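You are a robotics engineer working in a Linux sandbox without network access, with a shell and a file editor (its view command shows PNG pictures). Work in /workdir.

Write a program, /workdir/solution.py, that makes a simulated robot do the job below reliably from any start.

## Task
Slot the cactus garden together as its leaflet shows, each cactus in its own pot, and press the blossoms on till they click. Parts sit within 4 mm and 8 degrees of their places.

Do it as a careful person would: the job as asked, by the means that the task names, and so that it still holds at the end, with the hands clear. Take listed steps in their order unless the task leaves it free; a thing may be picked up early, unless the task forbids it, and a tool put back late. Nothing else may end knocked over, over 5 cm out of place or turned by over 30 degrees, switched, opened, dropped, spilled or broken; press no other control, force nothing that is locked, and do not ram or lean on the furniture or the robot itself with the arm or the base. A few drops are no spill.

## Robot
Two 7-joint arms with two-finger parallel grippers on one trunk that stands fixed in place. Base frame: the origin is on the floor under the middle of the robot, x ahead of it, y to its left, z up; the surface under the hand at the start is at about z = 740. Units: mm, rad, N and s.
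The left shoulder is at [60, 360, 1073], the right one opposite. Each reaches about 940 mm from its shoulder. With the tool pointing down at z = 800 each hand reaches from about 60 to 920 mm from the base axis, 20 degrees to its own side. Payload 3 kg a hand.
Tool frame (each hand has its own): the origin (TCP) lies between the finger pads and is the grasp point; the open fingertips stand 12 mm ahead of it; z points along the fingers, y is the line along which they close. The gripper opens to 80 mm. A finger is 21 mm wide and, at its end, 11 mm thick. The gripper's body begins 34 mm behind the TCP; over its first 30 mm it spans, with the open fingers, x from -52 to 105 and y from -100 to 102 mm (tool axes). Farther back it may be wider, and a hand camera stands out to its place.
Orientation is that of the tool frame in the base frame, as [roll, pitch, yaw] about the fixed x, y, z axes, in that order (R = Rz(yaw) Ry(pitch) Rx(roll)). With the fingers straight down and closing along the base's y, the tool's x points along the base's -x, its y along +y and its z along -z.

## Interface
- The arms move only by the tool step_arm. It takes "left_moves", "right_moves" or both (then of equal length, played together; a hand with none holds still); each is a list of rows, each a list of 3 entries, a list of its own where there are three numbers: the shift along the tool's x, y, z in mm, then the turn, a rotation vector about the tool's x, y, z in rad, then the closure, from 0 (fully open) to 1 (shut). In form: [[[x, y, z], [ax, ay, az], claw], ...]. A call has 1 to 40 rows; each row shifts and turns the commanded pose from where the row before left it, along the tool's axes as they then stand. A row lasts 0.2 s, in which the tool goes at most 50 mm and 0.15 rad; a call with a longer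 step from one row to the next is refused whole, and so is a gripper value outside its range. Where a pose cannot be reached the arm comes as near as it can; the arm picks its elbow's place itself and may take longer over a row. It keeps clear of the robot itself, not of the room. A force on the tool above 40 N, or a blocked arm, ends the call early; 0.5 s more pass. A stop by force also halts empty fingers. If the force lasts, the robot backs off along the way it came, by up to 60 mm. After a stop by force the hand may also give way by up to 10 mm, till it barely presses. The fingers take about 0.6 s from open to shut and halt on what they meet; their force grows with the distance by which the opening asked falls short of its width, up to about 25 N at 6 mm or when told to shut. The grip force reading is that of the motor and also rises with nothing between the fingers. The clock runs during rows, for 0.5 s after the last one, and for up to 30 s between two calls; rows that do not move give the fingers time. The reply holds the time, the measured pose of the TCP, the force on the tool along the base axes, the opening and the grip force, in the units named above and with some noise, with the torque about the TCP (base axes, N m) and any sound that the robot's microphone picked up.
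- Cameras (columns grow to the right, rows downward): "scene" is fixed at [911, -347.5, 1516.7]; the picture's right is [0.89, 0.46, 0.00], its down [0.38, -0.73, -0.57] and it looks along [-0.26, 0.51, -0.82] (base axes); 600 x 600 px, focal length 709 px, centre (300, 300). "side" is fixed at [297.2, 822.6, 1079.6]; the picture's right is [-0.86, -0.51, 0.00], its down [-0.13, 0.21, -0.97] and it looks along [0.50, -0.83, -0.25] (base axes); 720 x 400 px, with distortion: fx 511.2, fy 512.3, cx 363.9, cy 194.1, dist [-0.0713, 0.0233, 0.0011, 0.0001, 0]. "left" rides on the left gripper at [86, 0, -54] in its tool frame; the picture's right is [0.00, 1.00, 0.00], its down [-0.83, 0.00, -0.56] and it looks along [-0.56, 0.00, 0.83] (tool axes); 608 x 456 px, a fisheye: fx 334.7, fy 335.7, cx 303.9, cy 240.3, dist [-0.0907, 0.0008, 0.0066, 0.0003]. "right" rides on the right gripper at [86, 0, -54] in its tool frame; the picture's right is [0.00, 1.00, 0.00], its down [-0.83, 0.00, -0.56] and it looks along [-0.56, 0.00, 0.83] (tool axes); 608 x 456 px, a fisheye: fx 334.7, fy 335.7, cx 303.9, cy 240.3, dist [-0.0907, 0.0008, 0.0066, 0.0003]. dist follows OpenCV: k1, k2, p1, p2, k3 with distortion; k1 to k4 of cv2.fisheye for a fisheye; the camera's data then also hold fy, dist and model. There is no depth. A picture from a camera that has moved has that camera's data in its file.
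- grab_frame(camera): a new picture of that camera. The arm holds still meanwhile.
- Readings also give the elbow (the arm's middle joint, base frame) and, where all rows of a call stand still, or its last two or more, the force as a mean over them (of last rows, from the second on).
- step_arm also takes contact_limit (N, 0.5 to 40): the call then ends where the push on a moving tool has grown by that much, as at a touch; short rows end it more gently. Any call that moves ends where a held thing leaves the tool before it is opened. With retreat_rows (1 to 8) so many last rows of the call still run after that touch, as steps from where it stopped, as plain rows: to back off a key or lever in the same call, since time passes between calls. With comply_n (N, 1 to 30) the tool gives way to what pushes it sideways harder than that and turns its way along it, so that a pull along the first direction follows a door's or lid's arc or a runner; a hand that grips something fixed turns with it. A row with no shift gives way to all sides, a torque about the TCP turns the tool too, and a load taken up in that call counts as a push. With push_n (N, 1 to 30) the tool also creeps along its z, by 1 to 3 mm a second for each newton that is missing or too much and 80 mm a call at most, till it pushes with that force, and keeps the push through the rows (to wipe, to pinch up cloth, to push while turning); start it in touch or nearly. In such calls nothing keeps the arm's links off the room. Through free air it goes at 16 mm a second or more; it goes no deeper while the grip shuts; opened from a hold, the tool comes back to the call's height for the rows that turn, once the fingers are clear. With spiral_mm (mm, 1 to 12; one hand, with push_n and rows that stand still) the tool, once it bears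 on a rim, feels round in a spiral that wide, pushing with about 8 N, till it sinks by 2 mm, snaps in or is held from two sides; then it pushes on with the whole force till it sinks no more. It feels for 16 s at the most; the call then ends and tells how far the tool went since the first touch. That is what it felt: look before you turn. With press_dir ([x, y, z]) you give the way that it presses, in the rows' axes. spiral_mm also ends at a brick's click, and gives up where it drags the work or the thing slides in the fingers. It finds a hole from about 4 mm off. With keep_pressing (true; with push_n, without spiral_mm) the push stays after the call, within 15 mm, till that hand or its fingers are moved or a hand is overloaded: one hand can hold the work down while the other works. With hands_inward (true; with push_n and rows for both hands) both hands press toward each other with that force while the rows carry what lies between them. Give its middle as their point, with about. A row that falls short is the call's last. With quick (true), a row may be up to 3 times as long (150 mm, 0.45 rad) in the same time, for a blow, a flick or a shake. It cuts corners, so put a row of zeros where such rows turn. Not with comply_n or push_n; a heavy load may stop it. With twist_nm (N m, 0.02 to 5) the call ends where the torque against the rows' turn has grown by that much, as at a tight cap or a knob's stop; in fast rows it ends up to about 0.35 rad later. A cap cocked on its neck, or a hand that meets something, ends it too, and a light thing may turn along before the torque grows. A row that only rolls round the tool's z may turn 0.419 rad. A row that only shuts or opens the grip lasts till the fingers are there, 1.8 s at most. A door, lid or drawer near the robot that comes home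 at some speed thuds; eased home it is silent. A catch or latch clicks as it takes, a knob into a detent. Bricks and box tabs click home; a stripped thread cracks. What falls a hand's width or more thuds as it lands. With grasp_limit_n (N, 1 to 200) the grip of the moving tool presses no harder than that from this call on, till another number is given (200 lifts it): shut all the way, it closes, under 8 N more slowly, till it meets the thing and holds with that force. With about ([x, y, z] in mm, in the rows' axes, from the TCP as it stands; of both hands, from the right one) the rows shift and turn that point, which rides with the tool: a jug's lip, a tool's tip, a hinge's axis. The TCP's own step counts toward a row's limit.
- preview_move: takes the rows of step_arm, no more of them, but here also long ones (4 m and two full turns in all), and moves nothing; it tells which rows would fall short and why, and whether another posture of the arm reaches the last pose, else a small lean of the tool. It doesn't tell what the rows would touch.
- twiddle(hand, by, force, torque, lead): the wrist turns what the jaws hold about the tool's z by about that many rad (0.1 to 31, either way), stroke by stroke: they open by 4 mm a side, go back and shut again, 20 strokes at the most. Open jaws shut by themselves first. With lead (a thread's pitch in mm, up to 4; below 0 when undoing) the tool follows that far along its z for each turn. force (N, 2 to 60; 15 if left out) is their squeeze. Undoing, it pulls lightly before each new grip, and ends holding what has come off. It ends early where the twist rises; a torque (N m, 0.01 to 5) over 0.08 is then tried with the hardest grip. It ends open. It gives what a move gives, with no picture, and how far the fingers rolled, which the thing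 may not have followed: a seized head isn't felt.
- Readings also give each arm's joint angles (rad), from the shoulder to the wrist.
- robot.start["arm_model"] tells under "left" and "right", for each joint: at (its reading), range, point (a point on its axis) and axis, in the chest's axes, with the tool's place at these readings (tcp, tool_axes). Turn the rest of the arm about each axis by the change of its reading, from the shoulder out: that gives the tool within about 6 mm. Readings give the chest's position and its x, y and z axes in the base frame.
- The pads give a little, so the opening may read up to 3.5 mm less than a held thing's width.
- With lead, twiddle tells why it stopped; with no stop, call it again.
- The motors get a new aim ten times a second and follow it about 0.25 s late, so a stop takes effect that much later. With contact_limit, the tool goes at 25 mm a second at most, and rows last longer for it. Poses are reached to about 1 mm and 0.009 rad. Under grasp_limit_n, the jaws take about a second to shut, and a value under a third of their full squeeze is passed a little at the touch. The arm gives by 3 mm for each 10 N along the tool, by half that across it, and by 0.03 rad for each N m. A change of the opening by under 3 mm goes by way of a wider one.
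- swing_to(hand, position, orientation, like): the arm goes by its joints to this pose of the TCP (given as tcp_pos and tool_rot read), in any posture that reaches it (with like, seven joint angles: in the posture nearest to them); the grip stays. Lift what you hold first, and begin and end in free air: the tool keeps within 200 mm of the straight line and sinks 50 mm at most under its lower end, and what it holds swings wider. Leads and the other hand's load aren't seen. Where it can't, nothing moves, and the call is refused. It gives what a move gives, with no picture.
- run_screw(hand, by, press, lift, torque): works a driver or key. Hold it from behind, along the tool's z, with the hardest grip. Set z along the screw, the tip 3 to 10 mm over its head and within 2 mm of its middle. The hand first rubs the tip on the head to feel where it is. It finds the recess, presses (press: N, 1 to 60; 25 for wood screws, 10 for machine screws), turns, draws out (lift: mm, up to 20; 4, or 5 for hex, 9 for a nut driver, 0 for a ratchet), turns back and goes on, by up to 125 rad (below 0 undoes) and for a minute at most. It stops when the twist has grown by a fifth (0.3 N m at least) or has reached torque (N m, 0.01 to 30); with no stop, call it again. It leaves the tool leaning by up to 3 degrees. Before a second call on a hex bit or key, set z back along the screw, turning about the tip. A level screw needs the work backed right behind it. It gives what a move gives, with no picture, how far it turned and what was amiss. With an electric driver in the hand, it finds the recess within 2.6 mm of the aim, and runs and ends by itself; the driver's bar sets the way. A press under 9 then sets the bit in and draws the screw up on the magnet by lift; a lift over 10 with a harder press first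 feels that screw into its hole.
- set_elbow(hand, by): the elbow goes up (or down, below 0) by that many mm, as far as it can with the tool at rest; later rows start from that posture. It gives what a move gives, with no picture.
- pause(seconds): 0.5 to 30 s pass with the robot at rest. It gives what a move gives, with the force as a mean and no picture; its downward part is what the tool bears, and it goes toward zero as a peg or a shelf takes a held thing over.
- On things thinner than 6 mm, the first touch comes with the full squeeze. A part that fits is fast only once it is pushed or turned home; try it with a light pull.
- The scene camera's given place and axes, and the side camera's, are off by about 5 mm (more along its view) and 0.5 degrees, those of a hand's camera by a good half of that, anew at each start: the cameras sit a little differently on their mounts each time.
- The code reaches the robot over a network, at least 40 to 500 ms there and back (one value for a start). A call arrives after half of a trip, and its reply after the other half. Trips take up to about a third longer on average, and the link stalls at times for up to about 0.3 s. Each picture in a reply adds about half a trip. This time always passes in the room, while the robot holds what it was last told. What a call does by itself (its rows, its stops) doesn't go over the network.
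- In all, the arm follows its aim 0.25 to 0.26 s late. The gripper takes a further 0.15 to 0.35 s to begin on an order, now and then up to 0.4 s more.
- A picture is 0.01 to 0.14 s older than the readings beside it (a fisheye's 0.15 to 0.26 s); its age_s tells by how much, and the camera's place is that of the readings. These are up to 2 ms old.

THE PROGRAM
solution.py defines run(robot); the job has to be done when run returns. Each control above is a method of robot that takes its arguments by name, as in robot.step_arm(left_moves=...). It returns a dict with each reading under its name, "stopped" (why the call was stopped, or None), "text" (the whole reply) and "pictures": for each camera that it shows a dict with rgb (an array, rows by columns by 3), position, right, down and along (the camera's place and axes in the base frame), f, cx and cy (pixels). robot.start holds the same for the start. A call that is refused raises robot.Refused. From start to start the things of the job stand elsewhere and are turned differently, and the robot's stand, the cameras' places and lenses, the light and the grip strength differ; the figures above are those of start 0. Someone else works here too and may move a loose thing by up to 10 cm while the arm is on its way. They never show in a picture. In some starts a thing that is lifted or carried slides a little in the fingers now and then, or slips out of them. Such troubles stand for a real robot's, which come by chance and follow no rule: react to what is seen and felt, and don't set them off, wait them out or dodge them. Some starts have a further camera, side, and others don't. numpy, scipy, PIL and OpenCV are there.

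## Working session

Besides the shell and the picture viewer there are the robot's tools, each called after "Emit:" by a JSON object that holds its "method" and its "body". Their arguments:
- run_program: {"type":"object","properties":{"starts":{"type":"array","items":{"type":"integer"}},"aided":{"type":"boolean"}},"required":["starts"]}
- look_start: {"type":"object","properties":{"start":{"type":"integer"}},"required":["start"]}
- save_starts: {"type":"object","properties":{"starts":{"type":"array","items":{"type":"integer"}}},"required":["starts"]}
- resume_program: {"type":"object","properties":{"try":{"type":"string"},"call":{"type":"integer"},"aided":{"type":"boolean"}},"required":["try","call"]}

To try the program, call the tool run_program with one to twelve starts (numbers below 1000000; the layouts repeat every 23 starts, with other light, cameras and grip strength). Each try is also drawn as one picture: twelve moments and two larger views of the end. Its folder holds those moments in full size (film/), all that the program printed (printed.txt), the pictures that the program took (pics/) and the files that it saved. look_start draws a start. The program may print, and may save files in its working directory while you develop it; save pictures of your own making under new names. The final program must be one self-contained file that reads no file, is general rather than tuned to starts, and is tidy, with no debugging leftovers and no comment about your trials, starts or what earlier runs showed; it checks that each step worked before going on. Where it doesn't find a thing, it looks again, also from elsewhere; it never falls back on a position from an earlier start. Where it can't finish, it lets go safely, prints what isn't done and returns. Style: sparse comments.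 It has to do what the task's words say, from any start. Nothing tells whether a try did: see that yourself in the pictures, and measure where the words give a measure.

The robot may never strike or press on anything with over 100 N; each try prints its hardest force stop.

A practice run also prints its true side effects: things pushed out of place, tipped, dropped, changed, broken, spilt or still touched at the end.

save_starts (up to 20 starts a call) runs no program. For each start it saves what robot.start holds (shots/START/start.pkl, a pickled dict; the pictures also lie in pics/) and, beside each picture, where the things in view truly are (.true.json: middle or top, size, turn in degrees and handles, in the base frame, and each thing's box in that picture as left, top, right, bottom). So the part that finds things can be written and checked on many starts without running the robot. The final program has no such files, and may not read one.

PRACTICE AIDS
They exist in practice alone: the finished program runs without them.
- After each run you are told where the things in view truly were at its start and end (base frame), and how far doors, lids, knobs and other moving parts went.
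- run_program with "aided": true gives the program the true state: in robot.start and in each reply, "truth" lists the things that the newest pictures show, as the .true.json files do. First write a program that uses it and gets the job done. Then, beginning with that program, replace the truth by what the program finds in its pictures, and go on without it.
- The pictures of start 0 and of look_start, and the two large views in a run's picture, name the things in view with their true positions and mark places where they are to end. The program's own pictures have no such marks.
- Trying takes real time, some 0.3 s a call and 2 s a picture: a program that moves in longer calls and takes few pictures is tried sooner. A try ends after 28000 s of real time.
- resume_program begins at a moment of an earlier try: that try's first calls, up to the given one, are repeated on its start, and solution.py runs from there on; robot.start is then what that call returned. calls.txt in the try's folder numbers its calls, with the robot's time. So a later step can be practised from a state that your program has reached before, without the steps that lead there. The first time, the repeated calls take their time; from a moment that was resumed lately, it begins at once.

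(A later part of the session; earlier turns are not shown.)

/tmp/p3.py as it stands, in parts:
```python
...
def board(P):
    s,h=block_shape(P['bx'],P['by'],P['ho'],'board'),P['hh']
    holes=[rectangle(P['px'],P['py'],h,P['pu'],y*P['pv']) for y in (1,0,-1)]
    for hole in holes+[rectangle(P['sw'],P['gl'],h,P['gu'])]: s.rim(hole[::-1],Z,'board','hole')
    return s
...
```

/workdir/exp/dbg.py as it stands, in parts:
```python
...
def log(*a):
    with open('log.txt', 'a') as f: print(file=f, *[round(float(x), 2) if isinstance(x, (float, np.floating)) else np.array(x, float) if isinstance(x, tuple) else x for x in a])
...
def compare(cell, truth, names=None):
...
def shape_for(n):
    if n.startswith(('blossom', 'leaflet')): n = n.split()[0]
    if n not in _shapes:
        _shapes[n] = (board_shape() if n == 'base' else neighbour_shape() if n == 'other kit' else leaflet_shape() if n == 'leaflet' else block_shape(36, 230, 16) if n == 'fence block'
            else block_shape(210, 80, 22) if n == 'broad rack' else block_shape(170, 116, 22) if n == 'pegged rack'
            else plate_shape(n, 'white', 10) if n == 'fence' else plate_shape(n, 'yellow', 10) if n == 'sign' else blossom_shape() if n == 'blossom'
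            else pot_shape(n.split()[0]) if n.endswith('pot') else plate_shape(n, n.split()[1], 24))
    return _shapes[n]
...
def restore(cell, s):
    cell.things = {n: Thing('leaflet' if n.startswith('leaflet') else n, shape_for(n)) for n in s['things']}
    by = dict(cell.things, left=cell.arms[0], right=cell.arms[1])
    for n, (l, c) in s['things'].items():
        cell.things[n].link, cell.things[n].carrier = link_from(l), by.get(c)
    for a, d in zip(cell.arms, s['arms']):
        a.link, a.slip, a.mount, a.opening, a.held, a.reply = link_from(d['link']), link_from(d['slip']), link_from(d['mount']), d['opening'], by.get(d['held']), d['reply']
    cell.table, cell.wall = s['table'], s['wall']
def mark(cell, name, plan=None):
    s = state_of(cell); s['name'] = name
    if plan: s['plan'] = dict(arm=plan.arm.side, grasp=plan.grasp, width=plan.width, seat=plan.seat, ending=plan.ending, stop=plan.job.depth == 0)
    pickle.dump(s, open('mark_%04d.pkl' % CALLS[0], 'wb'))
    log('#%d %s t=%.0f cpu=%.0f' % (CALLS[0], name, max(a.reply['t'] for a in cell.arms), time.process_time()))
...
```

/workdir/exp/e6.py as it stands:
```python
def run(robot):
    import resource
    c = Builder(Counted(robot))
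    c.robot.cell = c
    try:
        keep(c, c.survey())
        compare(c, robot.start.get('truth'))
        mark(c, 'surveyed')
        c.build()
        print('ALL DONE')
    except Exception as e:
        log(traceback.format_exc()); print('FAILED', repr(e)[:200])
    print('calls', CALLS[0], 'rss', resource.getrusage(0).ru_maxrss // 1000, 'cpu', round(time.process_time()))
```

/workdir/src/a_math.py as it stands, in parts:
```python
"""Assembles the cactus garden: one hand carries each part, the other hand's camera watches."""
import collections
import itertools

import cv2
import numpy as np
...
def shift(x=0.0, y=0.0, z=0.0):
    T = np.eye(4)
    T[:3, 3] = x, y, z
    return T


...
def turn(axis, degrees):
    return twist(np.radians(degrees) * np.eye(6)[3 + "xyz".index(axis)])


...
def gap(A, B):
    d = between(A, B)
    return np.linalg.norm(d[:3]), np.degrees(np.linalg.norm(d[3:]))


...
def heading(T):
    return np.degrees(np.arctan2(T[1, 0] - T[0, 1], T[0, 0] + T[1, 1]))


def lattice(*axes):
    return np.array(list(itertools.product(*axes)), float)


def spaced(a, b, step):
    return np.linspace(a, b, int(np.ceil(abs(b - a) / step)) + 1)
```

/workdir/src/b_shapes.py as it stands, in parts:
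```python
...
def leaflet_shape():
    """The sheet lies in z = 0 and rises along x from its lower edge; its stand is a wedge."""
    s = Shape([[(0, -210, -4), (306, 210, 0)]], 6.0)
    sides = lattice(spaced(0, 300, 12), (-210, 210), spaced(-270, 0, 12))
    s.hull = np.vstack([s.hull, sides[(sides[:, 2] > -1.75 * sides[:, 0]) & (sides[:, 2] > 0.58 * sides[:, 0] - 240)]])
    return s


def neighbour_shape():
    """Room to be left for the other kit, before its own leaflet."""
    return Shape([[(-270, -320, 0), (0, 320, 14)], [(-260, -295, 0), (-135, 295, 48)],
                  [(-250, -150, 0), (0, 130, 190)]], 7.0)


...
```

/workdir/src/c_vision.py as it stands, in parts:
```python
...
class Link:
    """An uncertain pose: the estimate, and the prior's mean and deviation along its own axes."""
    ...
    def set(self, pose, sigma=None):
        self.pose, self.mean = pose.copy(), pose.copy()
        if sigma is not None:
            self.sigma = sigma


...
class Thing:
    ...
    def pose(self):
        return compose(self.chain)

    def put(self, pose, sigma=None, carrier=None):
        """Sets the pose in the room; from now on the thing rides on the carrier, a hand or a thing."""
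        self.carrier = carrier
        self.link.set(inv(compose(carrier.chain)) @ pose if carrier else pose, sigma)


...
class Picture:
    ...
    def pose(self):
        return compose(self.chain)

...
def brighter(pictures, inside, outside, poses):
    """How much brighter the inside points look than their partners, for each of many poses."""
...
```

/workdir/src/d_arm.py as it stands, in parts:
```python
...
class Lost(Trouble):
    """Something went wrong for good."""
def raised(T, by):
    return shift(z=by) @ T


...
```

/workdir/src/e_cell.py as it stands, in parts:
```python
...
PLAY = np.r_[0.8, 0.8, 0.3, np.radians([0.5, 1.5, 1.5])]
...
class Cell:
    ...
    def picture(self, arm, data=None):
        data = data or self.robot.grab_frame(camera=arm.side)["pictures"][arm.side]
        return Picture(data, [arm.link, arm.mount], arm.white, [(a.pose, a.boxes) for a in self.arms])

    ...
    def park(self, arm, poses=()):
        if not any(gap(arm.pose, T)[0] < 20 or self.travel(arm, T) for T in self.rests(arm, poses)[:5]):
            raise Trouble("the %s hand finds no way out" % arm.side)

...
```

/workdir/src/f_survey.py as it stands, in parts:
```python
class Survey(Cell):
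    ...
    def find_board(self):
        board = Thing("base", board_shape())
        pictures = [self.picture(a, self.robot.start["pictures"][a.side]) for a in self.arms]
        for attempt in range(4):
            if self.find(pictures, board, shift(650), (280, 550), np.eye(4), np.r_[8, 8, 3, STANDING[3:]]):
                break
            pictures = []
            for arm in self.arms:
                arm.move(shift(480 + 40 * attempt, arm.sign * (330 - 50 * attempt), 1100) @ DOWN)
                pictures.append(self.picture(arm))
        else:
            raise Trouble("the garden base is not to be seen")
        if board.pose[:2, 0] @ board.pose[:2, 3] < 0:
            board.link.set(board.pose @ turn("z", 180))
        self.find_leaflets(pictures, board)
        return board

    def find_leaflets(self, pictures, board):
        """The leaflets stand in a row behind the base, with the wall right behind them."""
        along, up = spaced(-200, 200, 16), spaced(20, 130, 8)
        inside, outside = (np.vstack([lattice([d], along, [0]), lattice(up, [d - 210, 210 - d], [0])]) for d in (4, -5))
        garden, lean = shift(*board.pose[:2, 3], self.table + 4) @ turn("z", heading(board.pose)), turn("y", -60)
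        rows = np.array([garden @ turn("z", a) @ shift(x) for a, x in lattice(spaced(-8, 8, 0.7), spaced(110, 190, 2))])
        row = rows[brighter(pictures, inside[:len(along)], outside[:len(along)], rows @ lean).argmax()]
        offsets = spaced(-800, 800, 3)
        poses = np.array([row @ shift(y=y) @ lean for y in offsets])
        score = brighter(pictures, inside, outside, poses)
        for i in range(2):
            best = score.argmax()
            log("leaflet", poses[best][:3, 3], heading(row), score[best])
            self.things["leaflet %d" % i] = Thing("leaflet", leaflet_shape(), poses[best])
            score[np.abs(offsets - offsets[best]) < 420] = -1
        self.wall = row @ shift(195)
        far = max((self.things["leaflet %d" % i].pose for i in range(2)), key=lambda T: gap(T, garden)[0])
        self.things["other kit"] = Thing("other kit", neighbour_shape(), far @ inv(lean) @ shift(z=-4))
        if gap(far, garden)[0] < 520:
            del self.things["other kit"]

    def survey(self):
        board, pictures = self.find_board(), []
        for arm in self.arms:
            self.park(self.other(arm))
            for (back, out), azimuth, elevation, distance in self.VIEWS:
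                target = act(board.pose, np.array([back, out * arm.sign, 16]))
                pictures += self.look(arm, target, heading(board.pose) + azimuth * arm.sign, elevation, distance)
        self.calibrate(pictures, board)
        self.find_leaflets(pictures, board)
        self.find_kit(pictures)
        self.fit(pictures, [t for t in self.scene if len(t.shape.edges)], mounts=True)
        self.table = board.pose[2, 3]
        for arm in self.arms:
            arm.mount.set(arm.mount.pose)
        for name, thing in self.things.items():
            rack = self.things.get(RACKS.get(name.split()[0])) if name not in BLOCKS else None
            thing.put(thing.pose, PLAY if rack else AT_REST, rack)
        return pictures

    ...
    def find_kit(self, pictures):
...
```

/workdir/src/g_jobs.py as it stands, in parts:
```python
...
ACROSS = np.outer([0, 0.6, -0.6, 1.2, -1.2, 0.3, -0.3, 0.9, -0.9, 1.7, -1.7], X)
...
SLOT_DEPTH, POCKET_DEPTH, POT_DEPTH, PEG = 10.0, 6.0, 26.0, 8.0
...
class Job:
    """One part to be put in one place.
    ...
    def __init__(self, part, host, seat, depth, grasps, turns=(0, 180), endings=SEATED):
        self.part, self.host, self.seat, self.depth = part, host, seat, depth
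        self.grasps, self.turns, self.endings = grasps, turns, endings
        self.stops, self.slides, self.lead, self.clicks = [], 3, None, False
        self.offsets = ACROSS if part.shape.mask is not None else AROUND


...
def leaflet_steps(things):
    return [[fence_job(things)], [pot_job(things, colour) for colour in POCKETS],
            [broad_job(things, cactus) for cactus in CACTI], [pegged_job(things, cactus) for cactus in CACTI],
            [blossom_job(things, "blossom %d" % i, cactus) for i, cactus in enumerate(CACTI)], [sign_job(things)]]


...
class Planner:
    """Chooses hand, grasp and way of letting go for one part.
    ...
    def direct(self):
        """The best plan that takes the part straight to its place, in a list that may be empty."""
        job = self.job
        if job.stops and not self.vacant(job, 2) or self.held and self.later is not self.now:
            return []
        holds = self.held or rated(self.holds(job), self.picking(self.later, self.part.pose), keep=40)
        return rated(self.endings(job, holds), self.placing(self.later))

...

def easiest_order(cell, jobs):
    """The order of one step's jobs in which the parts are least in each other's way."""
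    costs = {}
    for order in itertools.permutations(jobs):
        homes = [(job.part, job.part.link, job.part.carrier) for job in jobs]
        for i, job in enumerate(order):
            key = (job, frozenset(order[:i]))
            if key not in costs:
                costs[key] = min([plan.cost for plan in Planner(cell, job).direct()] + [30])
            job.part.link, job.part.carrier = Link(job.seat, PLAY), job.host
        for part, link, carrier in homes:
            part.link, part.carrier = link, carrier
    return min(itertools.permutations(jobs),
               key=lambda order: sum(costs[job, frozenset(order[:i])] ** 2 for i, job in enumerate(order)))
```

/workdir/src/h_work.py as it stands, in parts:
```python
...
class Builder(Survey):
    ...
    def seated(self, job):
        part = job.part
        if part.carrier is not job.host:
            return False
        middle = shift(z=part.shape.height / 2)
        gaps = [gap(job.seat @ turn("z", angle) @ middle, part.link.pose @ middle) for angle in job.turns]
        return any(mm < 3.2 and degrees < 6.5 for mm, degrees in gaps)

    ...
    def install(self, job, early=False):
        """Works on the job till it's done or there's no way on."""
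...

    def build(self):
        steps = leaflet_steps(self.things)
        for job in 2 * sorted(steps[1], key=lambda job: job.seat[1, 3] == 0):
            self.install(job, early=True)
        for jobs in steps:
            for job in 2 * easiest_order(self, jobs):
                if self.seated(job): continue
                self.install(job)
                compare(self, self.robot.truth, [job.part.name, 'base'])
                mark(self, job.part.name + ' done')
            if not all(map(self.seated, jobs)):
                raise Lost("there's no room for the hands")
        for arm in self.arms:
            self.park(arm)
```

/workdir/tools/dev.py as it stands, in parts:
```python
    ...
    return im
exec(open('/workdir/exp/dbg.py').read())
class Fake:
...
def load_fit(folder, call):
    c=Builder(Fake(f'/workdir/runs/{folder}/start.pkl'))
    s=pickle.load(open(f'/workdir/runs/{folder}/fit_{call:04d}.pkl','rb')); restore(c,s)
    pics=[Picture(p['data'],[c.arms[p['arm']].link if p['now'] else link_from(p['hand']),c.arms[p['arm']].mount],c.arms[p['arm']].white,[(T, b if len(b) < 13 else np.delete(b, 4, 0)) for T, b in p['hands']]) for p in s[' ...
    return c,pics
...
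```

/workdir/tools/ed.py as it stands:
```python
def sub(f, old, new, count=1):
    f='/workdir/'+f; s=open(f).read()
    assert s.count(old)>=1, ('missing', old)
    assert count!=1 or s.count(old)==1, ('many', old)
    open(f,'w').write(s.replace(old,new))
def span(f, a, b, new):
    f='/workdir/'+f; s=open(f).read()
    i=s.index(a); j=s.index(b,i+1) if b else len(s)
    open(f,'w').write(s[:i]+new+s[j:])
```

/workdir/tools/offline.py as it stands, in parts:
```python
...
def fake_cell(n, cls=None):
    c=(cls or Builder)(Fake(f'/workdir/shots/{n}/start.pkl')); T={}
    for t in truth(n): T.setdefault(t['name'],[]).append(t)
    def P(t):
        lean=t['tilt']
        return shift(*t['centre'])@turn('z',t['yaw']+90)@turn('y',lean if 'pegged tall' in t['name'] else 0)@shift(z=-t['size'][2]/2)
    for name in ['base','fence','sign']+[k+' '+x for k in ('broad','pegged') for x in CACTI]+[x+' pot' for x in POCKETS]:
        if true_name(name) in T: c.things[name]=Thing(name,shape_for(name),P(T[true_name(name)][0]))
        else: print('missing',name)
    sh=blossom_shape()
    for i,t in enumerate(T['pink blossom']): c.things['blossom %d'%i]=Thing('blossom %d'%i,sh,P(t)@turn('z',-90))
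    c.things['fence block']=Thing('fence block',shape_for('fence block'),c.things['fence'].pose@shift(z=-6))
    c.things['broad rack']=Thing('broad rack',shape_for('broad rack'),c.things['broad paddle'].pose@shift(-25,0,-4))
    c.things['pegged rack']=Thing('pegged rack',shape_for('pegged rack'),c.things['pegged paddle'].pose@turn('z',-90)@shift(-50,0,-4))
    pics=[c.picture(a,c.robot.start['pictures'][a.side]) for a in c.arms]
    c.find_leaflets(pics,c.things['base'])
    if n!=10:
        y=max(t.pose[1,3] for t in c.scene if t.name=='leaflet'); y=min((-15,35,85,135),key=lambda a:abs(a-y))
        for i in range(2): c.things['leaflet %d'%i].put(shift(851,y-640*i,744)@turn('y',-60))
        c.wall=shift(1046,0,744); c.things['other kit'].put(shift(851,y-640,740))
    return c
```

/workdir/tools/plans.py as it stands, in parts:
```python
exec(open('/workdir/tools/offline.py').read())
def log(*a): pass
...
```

View /workdir/v/a.png

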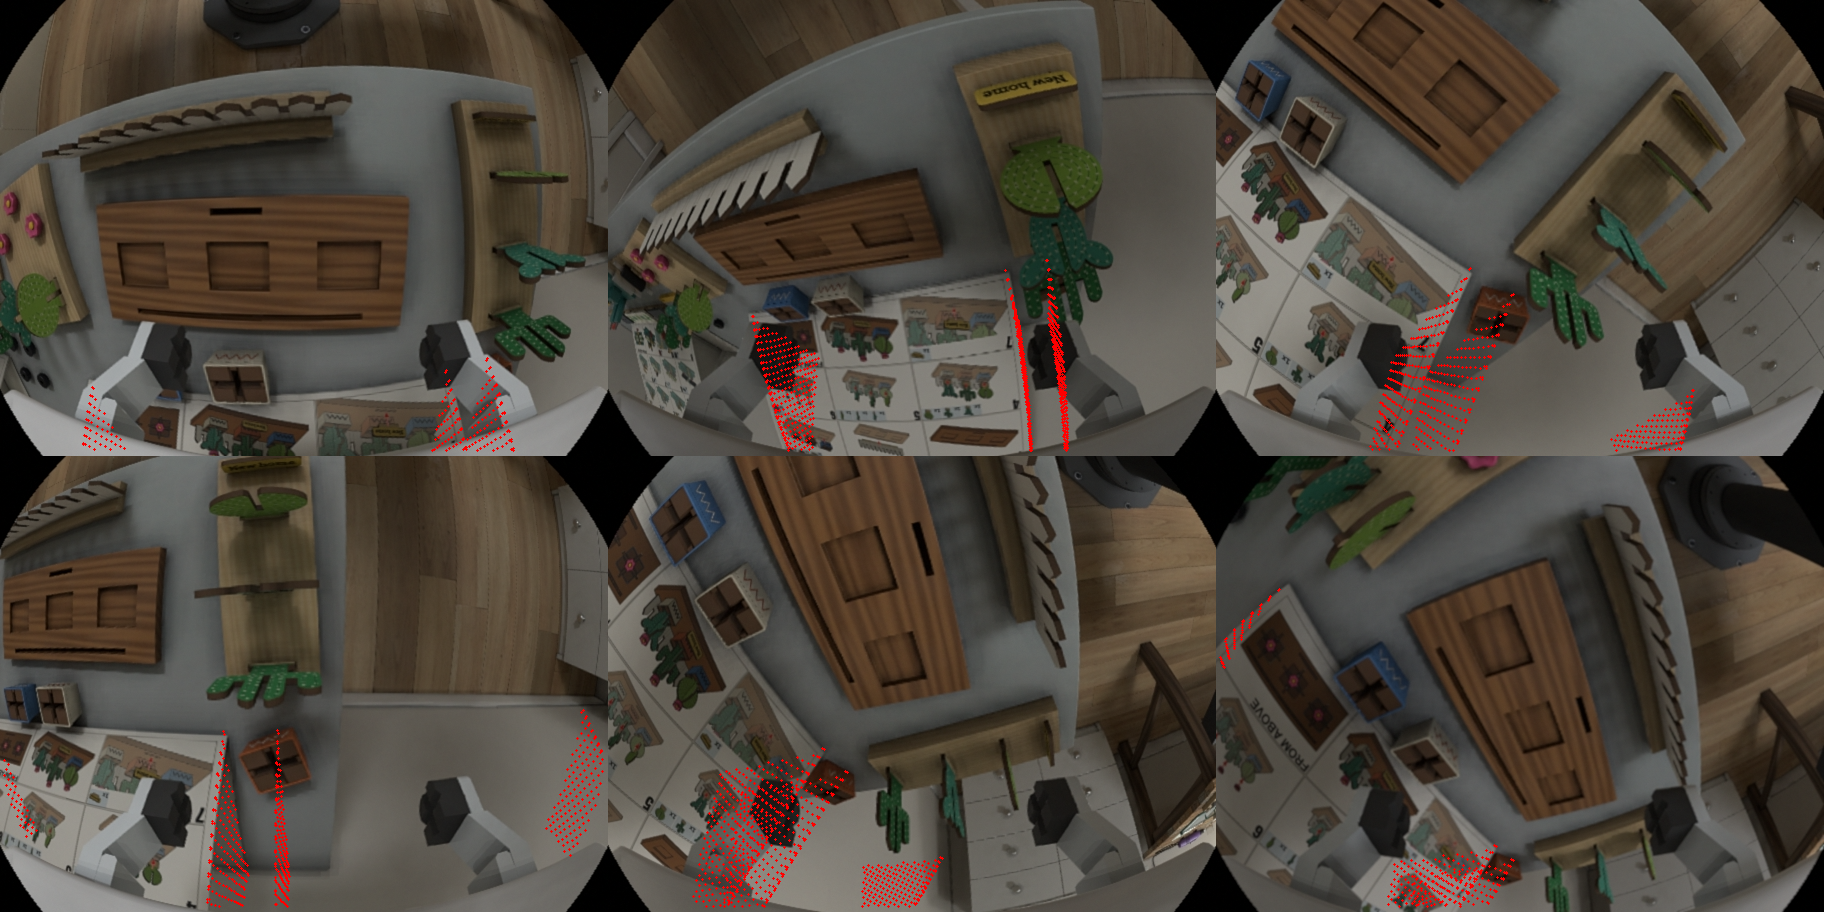

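```bash
cd /workdir; export OMP_NUM_THREADS=1 OPENBLAS_NUM_THREADS=1; for f in runs/020* runs/024*; do echo $f $(grep ^leaflet $f/log.txt | sed 's/leaflet//; s/ 74[0-9.]*//' | tr -s ' ' | tr '\n' '|'); done; cat tools/resurvey.py
```

```text
runs/020_start1 [850.82 31.48 ] -1.33 0.56| [ 836.18 -597.57 ] -1.33 0.24| [ 845.91 -604.39 ] -0.47 0.56| [851.1 33.79] -0.47 0.53|
runs/020_start10 [ 680.53 -119.75 ] 44.33 0.6| [1120.2 -569.85 ] 44.33 0.38|
runs/020_start16 [848.75 38.67 ] -2.21 0.6| [ 821.9 -655.94 ] -2.21 0.22| [849.78 32.86] -0.61 0.54| [ 843.07 -599.31 ] -0.61 0.4|
runs/020_start19 [844.47 80.54 ] 0.79 0.62| [ 853.19 -551.61 ] 0.79 0.38| [ 849.17 -552.94 ] -0.04 0.59| [849.65 85.26] -0.04 0.56|
runs/020_start2 [851.96 -10.27 ] -0.51 0.7| [ 846.18 -654.43 ] -0.51 0.58| [855.33 -9.26 ] 0.12 0.66| [ 856.7 -659.44 ] 0.12 0.33|
runs/020_start5 [845.89 37.59 ] -0.17 0.72| [ 843.96 -597.62 ] -0.17 0.51| [851.06 36.04] 0.39 0.6| [ 855.37 -605.15 ] 0.39 0.38|
runs/024_start1 [850.82 31.48 ] -1.33 0.56| [ 836.18 -597.57 ] -1.33 0.24| [850.89 35.85] 0.35 0.52| [ 854.82 -605.34 ] 0.35 0.41|
runs/024_start10 [ 680.41 -119.49 ] 44.41 0.59| [1122.86 -571.07 ] 44.41 0.41| [ 680.29 -116.09 ] 44.51 0.7| [1125.61 -569.05 ] 44.51 0.57|
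runs/024_start16 [848.75 38.67 ] -2.21 0.6| [ 821.9 -655.94 ] -2.21 0.22| [849.8 32.75] -0.58 0.54| [ 843.45 -599.43 ] -0.58 0.41|
runs/024_start2 [851.96 -10.27 ] -0.51 0.7| [ 846.18 -654.43 ] -0.51 0.58| [855.25 -9.44] 0.13 0.66| [ 856.77 -656.63 ] 0.13 0.32|
runs/024_start22 [847.45 -14.06 ] 0.9 0.61| [ 857.76 -670.16 ] 0.9 0.42| [852.57 -18.18] 2.38 0.56| [832.92 454.82] 2.38 0.11|
runs/024_start5 [845.89 37.59 ] -0.17 0.72| [ 843.96 -597.62 ] -0.17 0.51| [851.01 35.79] 0.39 0.6| [ 855.35 -605.4 ] 0.39 0.38|
exec(open('/workdir/tools/dev.py').read())
def log(*a):
    if VERBOSE: print(*[round(float(x), 2) if isinstance(x, (float, np.floating)) else x for x in a])
VERBOSE=False
def raw_survey(run):
    call=min(int(f[-8:-4]) for f in glob.glob(f'/workdir/runs/{run}/fit_*.pkl'))
    c=Builder(Fake(f'/workdir/runs/{run}/start.pkl')); s=pickle.load(open(f'/workdir/runs/{run}/fit_{call:04d}.pkl','rb'))
    board=c.find_board()
    pics=[Picture(p['data'],[Link(p['hand'][1],p['hand'][2]),c.arms[p['arm']].mount],c.arms[p['arm']].white,p['hands']) for p in s['pics']]
    return c,board,pics
```

```bash
cd /workdir; export OMP_NUM_THREADS=1 OPENBLAS_NUM_THREADS=1; cat > /tmp/p.py <<'EOF'
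exec(open('/workdir/tools/ed.py').read())
span('src/f_survey.py','    def find_leaflets(','    def survey(','''    def find_leaflets(self, pictures, board):
        """The garden's leaflet stands behind the base, in a row with another kit's and close to the wall."""
        along, up, lean = spaced(-200, 200, 16), spaced(20, 130, 8), turn("y", -60)
        edges = [np.vstack([lattice([d], along, [0]), lattice(up, [d - 210, 210 - d], [0])]) for d in (4, -5)]

        def best(centre, angles, backs, sides, neighbours=(0,), count=None):
            places = np.array([centre @ turn("z", a) @ shift(x, y) for a, x, y in lattice(angles, backs, sides)])
            scores = sum(brighter(pictures, edges[0][:count], edges[1][:count], places @ shift(y=y) @ lean)
                         for y in neighbours)
            return scores.max(), places[scores.argmax()]

        own = shift(*board.pose[:2, 3], self.table + 4) @ turn("z", heading(board.pose))
        own = best(own, spaced(-8, 8, 0.7), spaced(110, 190, 2), [0], count=len(along))[1]
        own = best(own, [0], [0], spaced(-200, 200, 3))[1]
        rows = {y: best(own, spaced(-3, 3, 0.3), spaced(-6, 6, 2), (-3, 0, 3), (0, y)) for y in (-640, 640)}
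        side = max(rows, key=lambda y: rows[y][0])
        own = rows[side][1]
        score, other = best(own, [0], [0], side + spaced(-60, 60, 3))
        log("leaflet", own[:3, 3], heading(own), other[:3, 3], score, [round(float(r[0]), 2) for r in rows.values()])
        self.wall = own @ shift(195)
        self.things["leaflet"] = Thing("leaflet", leaflet_shape(), own @ lean)
        self.things["other leaflet"] = Thing("leaflet", leaflet_shape(), other @ lean)
        self.things["other kit"] = Thing("other kit", neighbour_shape(), raised(other, -4))
        if score < 0.15:
            del self.things["other leaflet"], self.things["other kit"]

''')
sub('src/f_survey.py','''        self.find_leaflets(pictures, board)
        return board
''','''        self.find_leaflets(pictures, board)
        return board, pictures
''')
sub('src/f_survey.py','''        board, pictures = self.find_board(), []
''','''        (board, from_above), pictures = self.find_board(), []
''')
sub('src/f_survey.py','''        self.find_leaflets(pictures, board)
        self.find_kit(pictures)''','''        self.find_leaflets(from_above + pictures, board)
        self.find_kit(pictures)''')
sub('exp/dbg.py',"if n.startswith(('blossom', 'leaflet')): n = n.split()[0]","n = 'leaflet' if 'leaflet' in n else 'blossom' if 'blossom' in n else n")
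sub('exp/dbg.py',"'leaflet' if n.startswith('leaflet') else n","'leaflet' if 'leaflet' in n else n")
sub('tools/offline.py',"""        y=max(t.pose[1,3] for t in c.scene if t.name=='leaflet'); y=min((-15,35,85,135),key=lambda a:abs(a-y))
        for i in range(2): c.things['leaflet %d'%i].put(shift(851,y-640*i,744)@turn('y',-60))
""","""        y=c.things['leaflet'].pose[1,3]; y=min((-15,35,85,135),key=lambda a:abs(a-y))
        for i,k in enumerate(('leaflet','other leaflet')): c.things[k].put(shift(851,y-640*i,744)@turn('y',-60))
""")
sub('tools/resurvey.py','board=c.find_board()','board,c.above=c.find_board()')
EOF
python3 /tmp/p.py; cat > /tmp/s3.py <<'EOF'
exec(open('/workdir/tools/resurvey.py').read())
VERBOSE=True
if sys.argv[1]=='a':
  for s in (1,2,5,10,16,22):
    c,pics=load_fit('024_start%d'%s, min(int(f[-8:-4]) for f in glob.glob('/workdir/runs/024_start%d/fit_*.pkl'%s)))
    d=Builder(Fake('/workdir/runs/024_start%d/start.pkl'%s))
    above=[d.picture(a,d.robot.start['pictures'][a.side]) for a in d.arms]
    for a,b in zip(d.arms,c.arms): a.mount.set(b.mount.pose)
    t0=time.time(); c.find_leaflets(above+pics,c.things['base']); print(s,round(time.time()-t0,1))
else:
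  for n in range(23):
    c=Builder(Fake(f'/workdir/shots/{n}/start.pkl')); print(n,end=' '); c.find_board()
EOF
python3 /tmp/s3.py a & python3 /tmp/s3.py b > /tmp/o.txt; wait; cat /tmp/o.txt
```

```text
leaflet [848.88  35.92 744.65] 0.06 [ 849.52 -604.08  744.65] 0.59 [1.15, 0.66]
1 0.2
leaflet [851.24  -9.57 744.04] -0.23 [ 848.71 -652.57  744.04] 0.59 [1.28, 0.77]
2 0.2
leaflet [847.02  35.73 744.41] 0.37 [ 851.14 -601.25  744.41] 0.59 [1.29, 0.8]
5 0.2
leaflet [ 678.3  -119.79  745.07] 45.25 [1132.79 -570.39  745.07] 0.59 [1.31, 0.83]
10 0.2
leaflet [849.84  35.81 743.68] 0.02 [ 850.07 -601.19  743.68] 0.55 [1.08, 0.65]
16 0.2
leaflet [847.67 -16.02 744.28] 0.21 [ 850.   -653.01  744.28] 0.56 [1.21, 0.73]
22 0.2
0 leaflet [849.49 130.01 744.  ] 0.27 [ 852.47 -506.98  744.  ] 0.46 [0.78, 0.44]
1 leaflet [844.82  31.42 744.  ] 0.47 [ 850.03 -608.56  744.  ] 0.51 [1.1, 0.63]
2 leaflet [851.96 -10.24 744.  ] -0.51 [ 846.2  -653.22  744.  ] 0.58 [1.22, 0.73]
3 leaflet [844.7   83.56 744.  ] 0.22 [ 847.2  -556.44  744.  ] 0.26 [0.79, 0.61]
4 leaflet [853.49 -27.19 744.  ] 0.56 [ 859.77 -667.16  744.  ] 0.28 [0.81, 0.49]
5 leaflet [845.89  37.58 744.  ] 0.13 [ 847.3  -602.42  744.  ] 0.68 [1.4, 0.75]
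6 leaflet [849.97 135.98 744.  ] 0.2 [ 852.19 -504.01  744.  ] 0.61 [1.11, 0.67]
7 leaflet [845.79 -17.23 744.  ] 0.13 [ 847.27 -657.23  744.  ] 0.44 [1.18, 0.74]
8 leaflet [849.09  -3.26 744.  ] -0.24 [ 846.38 -643.26  744.  ] 0.27 [0.72, 0.49]
9 leaflet [846.91 -14.54 744.  ] 0.43 [ 851.75 -654.52  744.  ] 0.54 [1.14, 0.55]
10 leaflet [ 680.53 -119.75  744.  ] 44.93 [1132.51 -572.86  744.  ] 0.48 [1.05, 0.69]
11 leaflet [847.38 -11.95 744.  ] -0.69 [ 839.61 -651.91  744.  ] 0.39 [1.01, 0.59]
12 leaflet [845.98  82.88 744.  ] 1.03 [ 858.51 -617.    744.  ] 0.39 [0.84, 0.65]
13 leaflet [838.33  32.47 744.  ] 1.28 [ 852.41 -598.37  744.  ] 0.43 [0.87, 0.68]
14 leaflet [853.8   83.61 744.  ] -0.21 [ 851.44 -556.38  744.  ] 0.49 [0.97, 0.51]
15 leaflet [852.48 -16.99 744.  ] -0.02 [ 852.31 -659.99  744.  ] 0.51 [1.09, 0.54]
16 leaflet [844.75  38.74 744.  ] 0.19 [ 846.82 -598.26  744.  ] 0.6 [1.07, 0.71]
17 leaflet [857.14 157.65 744.  ] -0.98 [ 845.93 -497.26  744.  ] 0.17 [0.64, 0.55]
18 leaflet [849.85 -16.04 744.  ] -0.01 [ 849.75 -656.04  744.  ] 0.38 [0.83, 0.57]
19 leaflet [850.46  83.49 744.  ] 0.19 [ 852.59 -556.5   744.  ] 0.39 [0.99, 0.65]
20 leaflet [849.21 -19.09 744.  ] 0.7 [ 857.01 -662.04  744.  ] 0.36 [0.96, 0.63]
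21 leaflet [845.84  85.39 744.  ] 1.38 [ 861.54 -566.42  744.  ] 0.41 [0.88, 0.64]
22 leaflet [847.45 -14.   744.  ] 0.9 [ 857.74 -668.92  744.  ] 0.42 [0.87, 0.61]
```

```bash
cd /workdir; export OMP_NUM_THREADS=1 OPENBLAS_NUM_THREADS=1; cat > /tmp/p.py <<'EOF'
exec(open('/workdir/tools/ed.py').read())
sub('src/g_jobs.py','''        self.offsets = ACROSS if''','''        self.tolerance = (3.2, 6.5)
        self.offsets = ACROSS if''')
sub('src/h_work.py','return any(mm < 3.2 and degrees < 6.5 for mm, degrees in gaps)','return np.less(gaps, job.tolerance).all(1).any()')
span('src/h_work.py','    def build(self):',None,'''    def make_way(self, job, halves):
        """Stands the cactus half that keeps the hand from a pot in the fence's empty block."""
        half = min(halves, key=lambda other: gap(other.part.pose, job.part.pose)[0])
        options = []
        for y in (70, -70):
            aside = Job(half.part, self.things["fence block"], shift(0, y, 6), SLOT_DEPTH, half.grasps)
            aside.tolerance, plans = (8, 10), Planner(self, aside).direct()
            with supposing([aside]):
                plan = plans and Planner(self, job).plan()
            options += [(plans[0].cost + plan.cost, y, aside)] if plan else []
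        if options:
            self.install(min(options)[2])
            self.install(job)

    def build(self):
        steps = leaflet_steps(self.things)
        for job in 2 * sorted(steps[1], key=lambda job: job.seat[1, 3] == 0):
            self.install(job, early=True)
        for jobs in steps:
            for job in 2 * easiest_order(self, jobs):
                if self.seated(job): continue
                self.install(job)
                compare(self, self.robot.truth, [job.part.name, 'base'])
                mark(self, job.part.name + ' done')
            for job in jobs:
                if jobs is steps[1] and not self.seated(job):
                    self.make_way(job, steps[2] + steps[3])
                if not self.seated(job):
                    raise Lost("there's no room for a hand at the " + job.part.name)
        for arm in self.arms:
            self.park(arm)
''')
span('src/g_jobs.py','def easiest_order(',None,'''@contextlib.contextmanager
def supposing(jobs):
    """Within this, the things stand as if the jobs were done."""
    homes = [(job.part, job.part.link, job.part.carrier) for job in jobs]
    for job in jobs:
        job.part.link, job.part.carrier = Link(job.seat, PLAY), job.host
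    yield
    for part, link, carrier in homes:
        part.link, part.carrier = link, carrier


def easiest_order(cell, jobs):
    """The order of one step's jobs in which the parts are least in each other's way."""
    @functools.cache
    def cost(job, done):
        with supposing(done):
            return min([plan.cost for plan in Planner(cell, job).direct()] + [30])

    return min(itertools.permutations(jobs),
               key=lambda order: sum(cost(job, frozenset(order[:i])) ** 2 for i, job in enumerate(order)))


''')
sub('src/a_math.py','import collections\n','import collections\nimport contextlib\nimport functools\n')
EOF
python3 /tmp/p.py; python3 --version; tools/build.sh exp/dbg.py exp/e6.py
```

```text
Python 3.13.15
1855 solution.py
```

Emit:
{"method": "run_program", "body": {"starts": [1,2,5,10,16,22], "aided": true}}

```text
start 1: the program ran to its end; ended at 750 s after 421 calls; force stops 0; side effects: cg blossom1 is still touched; picture: runs/025_start1/film.png
truly, at the start (base frame, mm): garden base middle [705.0, 35.0, 748.0], turned -90.0 degrees; picket fence middle [598.0, 62.0, 780.0], turned -84.0 degrees; yellow sign middle [629.0, 265.0, 768.0], turned -94.0 degrees; blue pot middle [805.0, -41.0, 756.0], turned -88.0 degrees; broad round cactus half middle [679.0, 262.0, 789.0], turned -94.0 degrees; pegged round cactus half middle [702.0, -157.0, 793.0], turned 5.0 degrees; orange pot middle [808.0, 134.0, 756.0], turned -97.0 degrees; broad tall cactus half middle [809.0, 253.0, 801.0], turned -94.0 degrees; pegged tall cactus half middle [710.0, -238.0, 806.0], turned 5.0 degrees; cream pot middle [812.0, 35.0, 756.0], turned -90.0 degrees; broad paddle cactus half middle [744.0, 257.0, 793.0], turned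 -94.0 degrees; pegged paddle cactus half middle [706.0, -198.0, 796.0], turned 5.0 degrees; pink blossom middle [628.0, -165.0, 769.0], turned 5.0 degrees; pink blossom middle [635.0, -245.0, 769.0], turned 5.0 degrees; pink blossom middle [595.0, -208.0, 769.0], turned 5.0 degrees; slotted block middle [719.0, 259.0, 751.0], turned -94.0 degrees
truly, at the end (base frame, mm): garden base middle [705.0, 35.0, 748.0], turned -90.0 degrees; picket fence middle [749.0, 36.0, 780.0], turned -90.0 degrees; yellow sign middle [628.0, 265.0, 768.0], turned -94.0 degrees; blue pot middle [705.0, 123.0, 766.0], turned -90.0 degrees; broad round cactus half middle [705.0, 122.0, 801.0], turned 90.0 degrees; pegged round cactus half middle [705.0, 123.0, 805.0], turned 0.0 degrees; orange pot middle [705.0, 35.0, 766.0], turned -90.0 degrees; broad tall cactus half middle [705.0, 35.0, 813.0], turned 90.0 degrees; pegged tall cactus half middle [705.0, 35.0, 818.0], turned 1.0 degrees; cream pot middle [704.0, -52.0, 766.0], turned 90.0 degrees; broad paddle cactus half middle [705.0, -52.0, 805.0], turned 90.0 degrees; pegged paddle cactus half middle [705.0, -52.0, 808.0], turned 180.0 degrees; pink blossom middle [628.0, -165.0, 769.0], turned 5.0 degrees; pink blossom middle [705.0, 121.0, 874.0], turned -126.0 degrees; pink blossom middle [595.0, -208.0, 769.0], turned 5.0 degrees; fence block middle [598.0, 62.0, 748.0], turned -84.0 degrees
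Trying again: the right hand can't line up the blossom 0
FAILED Lost("there's no room to put down the blossom 0")
calls 421 rss 433 cpu 129

start 2: the program ran to its end; ended at 443 s after 229 calls; force stops 0; side effects: none; picture: runs/025_start2/film.png
truly, at the start (base frame, mm): garden base middle [705.0, 2.0, 748.0], turned -90.0 degrees; picket fence middle [601.0, -32.0, 780.0], turned -88.0 degrees; yellow sign middle [608.0, 225.0, 768.0], turned -97.0 degrees; blue pot middle [810.0, -146.0, 756.0], turned -94.0 degrees; broad round cactus half middle [658.0, 219.0, 789.0], turned -97.0 degrees; pegged round cactus half middle [776.0, -210.0, 793.0], turned 1.0 degrees; orange pot middle [808.0, 69.0, 756.0], turned -73.0 degrees; broad tall cactus half middle [787.0, 205.0, 801.0], turned -97.0 degrees; pegged tall cactus half middle [777.0, -292.0, 806.0], turned 1.0 degrees; cream pot middle [803.0, -19.0, 756.0], turned 92.0 degrees; broad paddle cactus half middle [722.0, 212.0, 793.0], turned -97.0 degrees; pegged paddle cactus half middle [777.0, -252.0, 796.0], turned 1.0 degrees; pink blossom middle [701.0, -213.0, 769.0], turned 1.0 degrees; pink blossom middle [702.0, -293.0, 769.0], turned 1.0 degrees; pink blossom middle [665.0, -254.0, 769.0], turned 1.0 degrees; slotted block middle [698.0, 215.0, 751.0], turned -97.0 degrees
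truly, at the end (base frame, mm): garden base middle [705.0, 2.0, 748.0], turned -90.0 degrees; picket fence middle [749.0, 1.0, 780.0], turned -89.0 degrees; yellow sign middle [608.0, 225.0, 768.0], turned -97.0 degrees; blue pot middle [704.0, 89.0, 766.0], turned -90.0 degrees; broad round cactus half middle [658.0, 219.0, 789.0], turned -97.0 degrees; pegged round cactus half middle [776.0, -210.0, 793.0], turned 1.0 degrees; orange pot middle [665.0, -11.0, 772.0], turned 108.0 degrees; broad tall cactus half middle [787.0, 205.0, 801.0], turned -97.0 degrees; pegged tall cactus half middle [777.0, -292.0, 806.0], turned 1.0 degrees; cream pot middle [705.0, -86.0, 766.0], turned -90.0 degrees; broad paddle cactus half middle [722.0, 212.0, 793.0], turned -97.0 degrees; pegged paddle cactus half middle [777.0, -252.0, 796.0], turned 1.0 degrees; pink blossom middle [701.0, -213.0, 769.0], turned 1.0 degrees; pink blossom middle [702.0, -293.0, 769.0], turned 1.0 degrees; pink blossom middle [665.0, -254.0, 769.0], turned 1.0 degrees; fence block middle [601.0, -32.0, 748.0], turned -88.0 degrees
Trying again: the fingers missed the top of the blue pot
Trying again: the blue pot was not where it had been
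Trying again: the orange pot did not come free
FAILED Lost('the orange pot has slipped out of the hand')
calls 229 rss 466 cpu 112

start 5: the program ran to its end; ended at 1065 s after 535 calls; force stops 0; side effects: cg sign is still touched; picture: runs/025_start5/film.png
truly, at the start (base frame, mm): garden base middle [705.0, 35.0, 748.0], turned -90.0 degrees; picket fence middle [604.0, -35.0, 780.0], turned -89.0 degrees; yellow sign middle [597.0, 288.0, 768.0], turned -89.0 degrees; blue pot middle [801.0, -59.0, 756.0], turned -90.0 degrees; broad round cactus half middle [646.0, 289.0, 789.0], turned -89.0 degrees; pegged round cactus half middle [777.0, -144.0, 793.0], turned 6.0 degrees; orange pot middle [888.0, 299.0, 756.0], turned -139.0 degrees; broad tall cactus half middle [776.0, 291.0, 801.0], turned -89.0 degrees; pegged tall cactus half middle [785.0, -225.0, 806.0], turned 6.0 degrees; cream pot middle [812.0, 35.0, 756.0], turned -90.0 degrees; broad paddle cactus half middle [711.0, 290.0, 793.0], turned -89.0 degrees; pegged paddle cactus half middle [781.0, -186.0, 796.0], turned 6.0 degrees; pink blossom middle [702.0, -154.0, 769.0], turned 6.0 degrees; pink blossom middle [710.0, -233.0, 769.0], turned 6.0 degrees; pink blossom middle [669.0, -197.0, 769.0], turned 6.0 degrees; slotted block middle [687.0, 290.0, 751.0], turned -89.0 degrees
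truly, at the end (base frame, mm): garden base middle [704.0, 35.0, 748.0], turned -90.0 degrees; picket fence middle [749.0, 35.0, 780.0], turned -90.0 degrees; yellow sign middle [597.0, 289.0, 820.0], turned -89.0 degrees; blue pot middle [705.0, 122.0, 766.0], turned 90.0 degrees; broad round cactus half middle [705.0, 122.0, 801.0], turned 90.0 degrees; pegged round cactus half middle [706.0, 122.0, 805.0], turned 0.0 degrees; orange pot middle [704.0, 34.0, 766.0], turned -90.0 degrees; broad tall cactus half middle [704.0, 35.0, 813.0], turned 90.0 degrees; pegged tall cactus half middle [703.0, 34.0, 818.0], turned 0.0 degrees; cream pot middle [704.0, -54.0, 766.0], turned -90.0 degrees; broad paddle cactus half middle [704.0, -54.0, 805.0], turned 90.0 degrees; pegged paddle cactus half middle [703.0, -54.0, 808.0], turned -180.0 degrees; pink blossom middle [703.0, -54.0, 859.0], turned 0.0 degrees; pink blossom middle [706.0, 122.0, 853.0], turned 0.0 degrees; pink blossom middle [703.0, 34.0, 879.0], turned -1.0 degrees; slotted block middle [687.0, 290.0, 751.0], turned -89.0 degrees
Trying again: the cream pot was not where it had been
Trying again: no way to the place of the sign
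Trying again: no way to the place of the sign
Trying again: no way to the place of the sign
Trying again: no way to the place of the sign
Trying again: no way to the place of the sign
Trying again: no way to the place of the sign
Trying again: no way to the place of the sign
Trying again: no way to the place of the sign
Trying again: no way to the place of the sign
Trying again: no way to the place of the sign
FAILED Lost('too many tries with the sign')
calls 535 rss 394 cpu 262

start 10: the program ran to its end; ended at 1064 s after 517 calls; force stops 0; side effects: cg blossom0 is still touched; picture: runs/025_start10/film.png
truly, at the start (base frame, mm): garden base middle [580.0, -219.0, 748.0], turned -45.0 degrees; picket fence middle [484.0, -264.0, 780.0], turned -46.0 degrees; yellow sign middle [352.0, -132.0, 768.0], turned -36.0 degrees; blue pot middle [844.0, -319.0, 756.0], turned 144.0 degrees; broad round cactus half middle [381.0, -92.0, 789.0], turned -36.0 degrees; pegged round cactus half middle [718.0, -318.0, 793.0], turned 45.0 degrees; orange pot middle [530.0, 103.0, 756.0], turned -126.0 degrees; broad tall cactus half middle [458.0, 14.0, 801.0], turned -36.0 degrees; pegged tall cactus half middle [775.0, -375.0, 806.0], turned 45.0 degrees; cream pot middle [608.0, -115.0, 756.0], turned -44.0 degrees; broad paddle cactus half middle [420.0, -39.0, 793.0], turned -36.0 degrees; pegged paddle cactus half middle [747.0, -347.0, 796.0], turned 45.0 degrees; pink blossom middle [666.0, -372.0, 769.0], turned 45.0 degrees; pink blossom middle [723.0, -428.0, 769.0], turned 45.0 degrees; pink blossom middle [668.0, -426.0, 769.0], turned 45.0 degrees; fence block middle [484.0, -264.0, 748.0], turned -46.0 degrees
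truly, at the end (base frame, mm): garden base middle [579.0, -220.0, 748.0], turned -45.0 degrees; picket fence middle [610.0, -189.0, 780.0], turned -45.0 degrees; yellow sign middle [352.0, -132.0, 768.0], turned -36.0 degrees; blue pot middle [516.0, -157.0, 766.0], turned 135.0 degrees; broad round cactus half middle [516.0, -157.0, 801.0], turned 135.0 degrees; pegged round cactus half middle [516.0, -157.0, 805.0], turned 45.0 degrees; orange pot middle [558.0, -241.0, 772.0], turned -87.0 degrees; broad tall cactus half middle [606.0, -320.0, 763.0], turned -120.0 degrees; pegged tall cactus half middle [321.0, -413.0, 892.0], turned -58.0 degrees; cream pot middle [641.0, -281.0, 766.0], turned 135.0 degrees; broad paddle cactus half middle [641.0, -281.0, 805.0], turned 135.0 degrees; pegged paddle cactus half middle [642.0, -281.0, 808.0], turned 46.0 degrees; pink blossom middle [344.0, -411.0, 949.0], turned 15.0 degrees; pink blossom middle [516.0, -157.0, 853.0], turned -135.0 degrees; pink blossom middle [668.0, -426.0, 769.0], turned 45.0 degrees; fence block middle [483.0, -265.0, 748.0], turned -47.0 degrees
Trying again: the pegged tall was not where it had been
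Trying again: the pegged tall was not where it had been
FAILED Lost('the pegged tall is not to be found')
calls 517 rss 436 cpu 141

start 16: the program ran to its end; ended at 1105 s after 620 calls; force stops 0; side effects: none; picture: runs/025_start16/film.png
truly, at the start (base frame, mm): garden base middle [710.0, 67.0, 748.0], turned -90.0 degrees; picket fence middle [594.0, 52.0, 780.0], turned -93.0 degrees; yellow sign middle [603.0, 278.0, 768.0], turned -91.0 degrees; blue pot middle [805.0, -49.0, 756.0], turned -94.0 degrees; broad round cactus half middle [653.0, 277.0, 789.0], turned -91.0 degrees; pegged round cactus half middle [754.0, -147.0, 793.0], turned 1.0 degrees; orange pot middle [807.0, 134.0, 756.0], turned -86.0 degrees; broad tall cactus half middle [783.0, 274.0, 801.0], turned -91.0 degrees; pegged tall cactus half middle [755.0, -229.0, 806.0], turned 1.0 degrees; cream pot middle [812.0, 35.0, 756.0], turned -90.0 degrees; broad paddle cactus half middle [718.0, 276.0, 793.0], turned -91.0 degrees; pegged paddle cactus half middle [755.0, -189.0, 796.0], turned 1.0 degrees; pink blossom middle [679.0, -151.0, 769.0], turned 1.0 degrees; pink blossom middle [680.0, -231.0, 769.0], turned 1.0 degrees; pink blossom middle [643.0, -191.0, 769.0], turned 1.0 degrees; black roller middle [665.0, -344.0, 761.0], turned -90.0 degrees
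truly, at the end (base frame, mm): garden base middle [711.0, 68.0, 748.0], turned -90.0 degrees; picket fence middle [755.0, 69.0, 780.0], turned -89.0 degrees; yellow sign middle [682.0, 67.0, 772.0], turned -89.0 degrees; blue pot middle [709.0, 155.0, 766.0], turned -89.0 degrees; broad round cactus half middle [710.0, 155.0, 801.0], turned 90.0 degrees; pegged round cactus half middle [710.0, 155.0, 805.0], turned -179.0 degrees; orange pot middle [711.0, 67.0, 766.0], turned -89.0 degrees; broad tall cactus half middle [711.0, 67.0, 813.0], turned 91.0 degrees; pegged tall cactus half middle [710.0, 67.0, 818.0], turned -179.0 degrees; cream pot middle [711.0, -21.0, 766.0], turned -89.0 degrees; broad paddle cactus half middle [711.0, -21.0, 805.0], turned 91.0 degrees; pegged paddle cactus half middle [710.0, -21.0, 808.0], turned -179.0 degrees; pink blossom middle [710.0, 67.0, 879.0], turned 1.0 degrees; pink blossom middle [710.0, 155.0, 853.0], turned -119.0 degrees; pink blossom middle [710.0, -21.0, 859.0], turned 1.0 degrees; steel roller middle [655.0, -410.0, 761.0], turned -90.0 degrees
Trying again: no way to the sign
ALL DONE
calls 620 rss 461 cpu 170

start 22: the program ran to its end; ended at 1045 s after 589 calls; force stops 0; side effects: none; picture: runs/025_start22/film.png
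truly, at the start (base frame, mm): garden base middle [708.0, 0.0, 748.0], turned -94.0 degrees; picket fence middle [593.0, -33.0, 780.0], turned -91.0 degrees; yellow sign middle [595.0, 231.0, 768.0], turned -87.0 degrees; blue pot middle [812.0, -103.0, 756.0], turned -90.0 degrees; broad round cactus half middle [644.0, 234.0, 789.0], turned -87.0 degrees; pegged round cactus half middle [723.0, -205.0, 793.0], turned 10.0 degrees; orange pot middle [865.0, 243.0, 756.0], turned 111.0 degrees; broad tall cactus half middle [774.0, 242.0, 801.0], turned -87.0 degrees; pegged tall cactus half middle [737.0, -285.0, 806.0], turned 10.0 degrees; cream pot middle [812.0, -15.0, 756.0], turned -90.0 degrees; broad paddle cactus half middle [709.0, 238.0, 793.0], turned -87.0 degrees; pegged paddle cactus half middle [731.0, -246.0, 796.0], turned 10.0 degrees; pink blossom middle [650.0, -219.0, 769.0], turned 10.0 degrees; pink blossom middle [664.0, -298.0, 769.0], turned 10.0 degrees; pink blossom middle [620.0, -265.0, 769.0], turned 10.0 degrees; slotted block middle [681.0, -255.0, 753.0], turned -80.0 degrees
truly, at the end (base frame, mm): garden base middle [708.0, 0.0, 748.0], turned -94.0 degrees; picket fence middle [752.0, -3.0, 780.0], turned -94.0 degrees; yellow sign middle [593.0, 231.0, 768.0], turned -87.0 degrees; blue pot middle [714.0, 87.0, 766.0], turned -94.0 degrees; broad round cactus half middle [714.0, 87.0, 801.0], turned -94.0 degrees; pegged round cactus half middle [714.0, 87.0, 805.0], turned 176.0 degrees; orange pot middle [709.0, -1.0, 766.0], turned 86.0 degrees; broad tall cactus half middle [708.0, -1.0, 813.0], turned -94.0 degrees; pegged tall cactus half middle [708.0, -1.0, 818.0], turned -4.0 degrees; cream pot middle [702.0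, -88.0, 766.0], turned 85.0 degrees; broad paddle cactus half middle [702.0, -88.0, 805.0], turned -95.0 degrees; pegged paddle cactus half middle [702.0, -88.0, 808.0], turned -5.0 degrees; pink blossom middle [714.0, 87.0, 853.0], turned -4.0 degrees; pink blossom middle [702.0, -88.0, 859.0], turned -76.0 degrees; pink blossom middle [708.0, -1.0, 879.0], turned -68.0 degrees; fence block middle [594.0, -33.0, 748.0], turned -91.0 degrees
FAILED Lost('the blossom 2 has slipped out of the hand')
calls 589 rss 405 cpu 180
```

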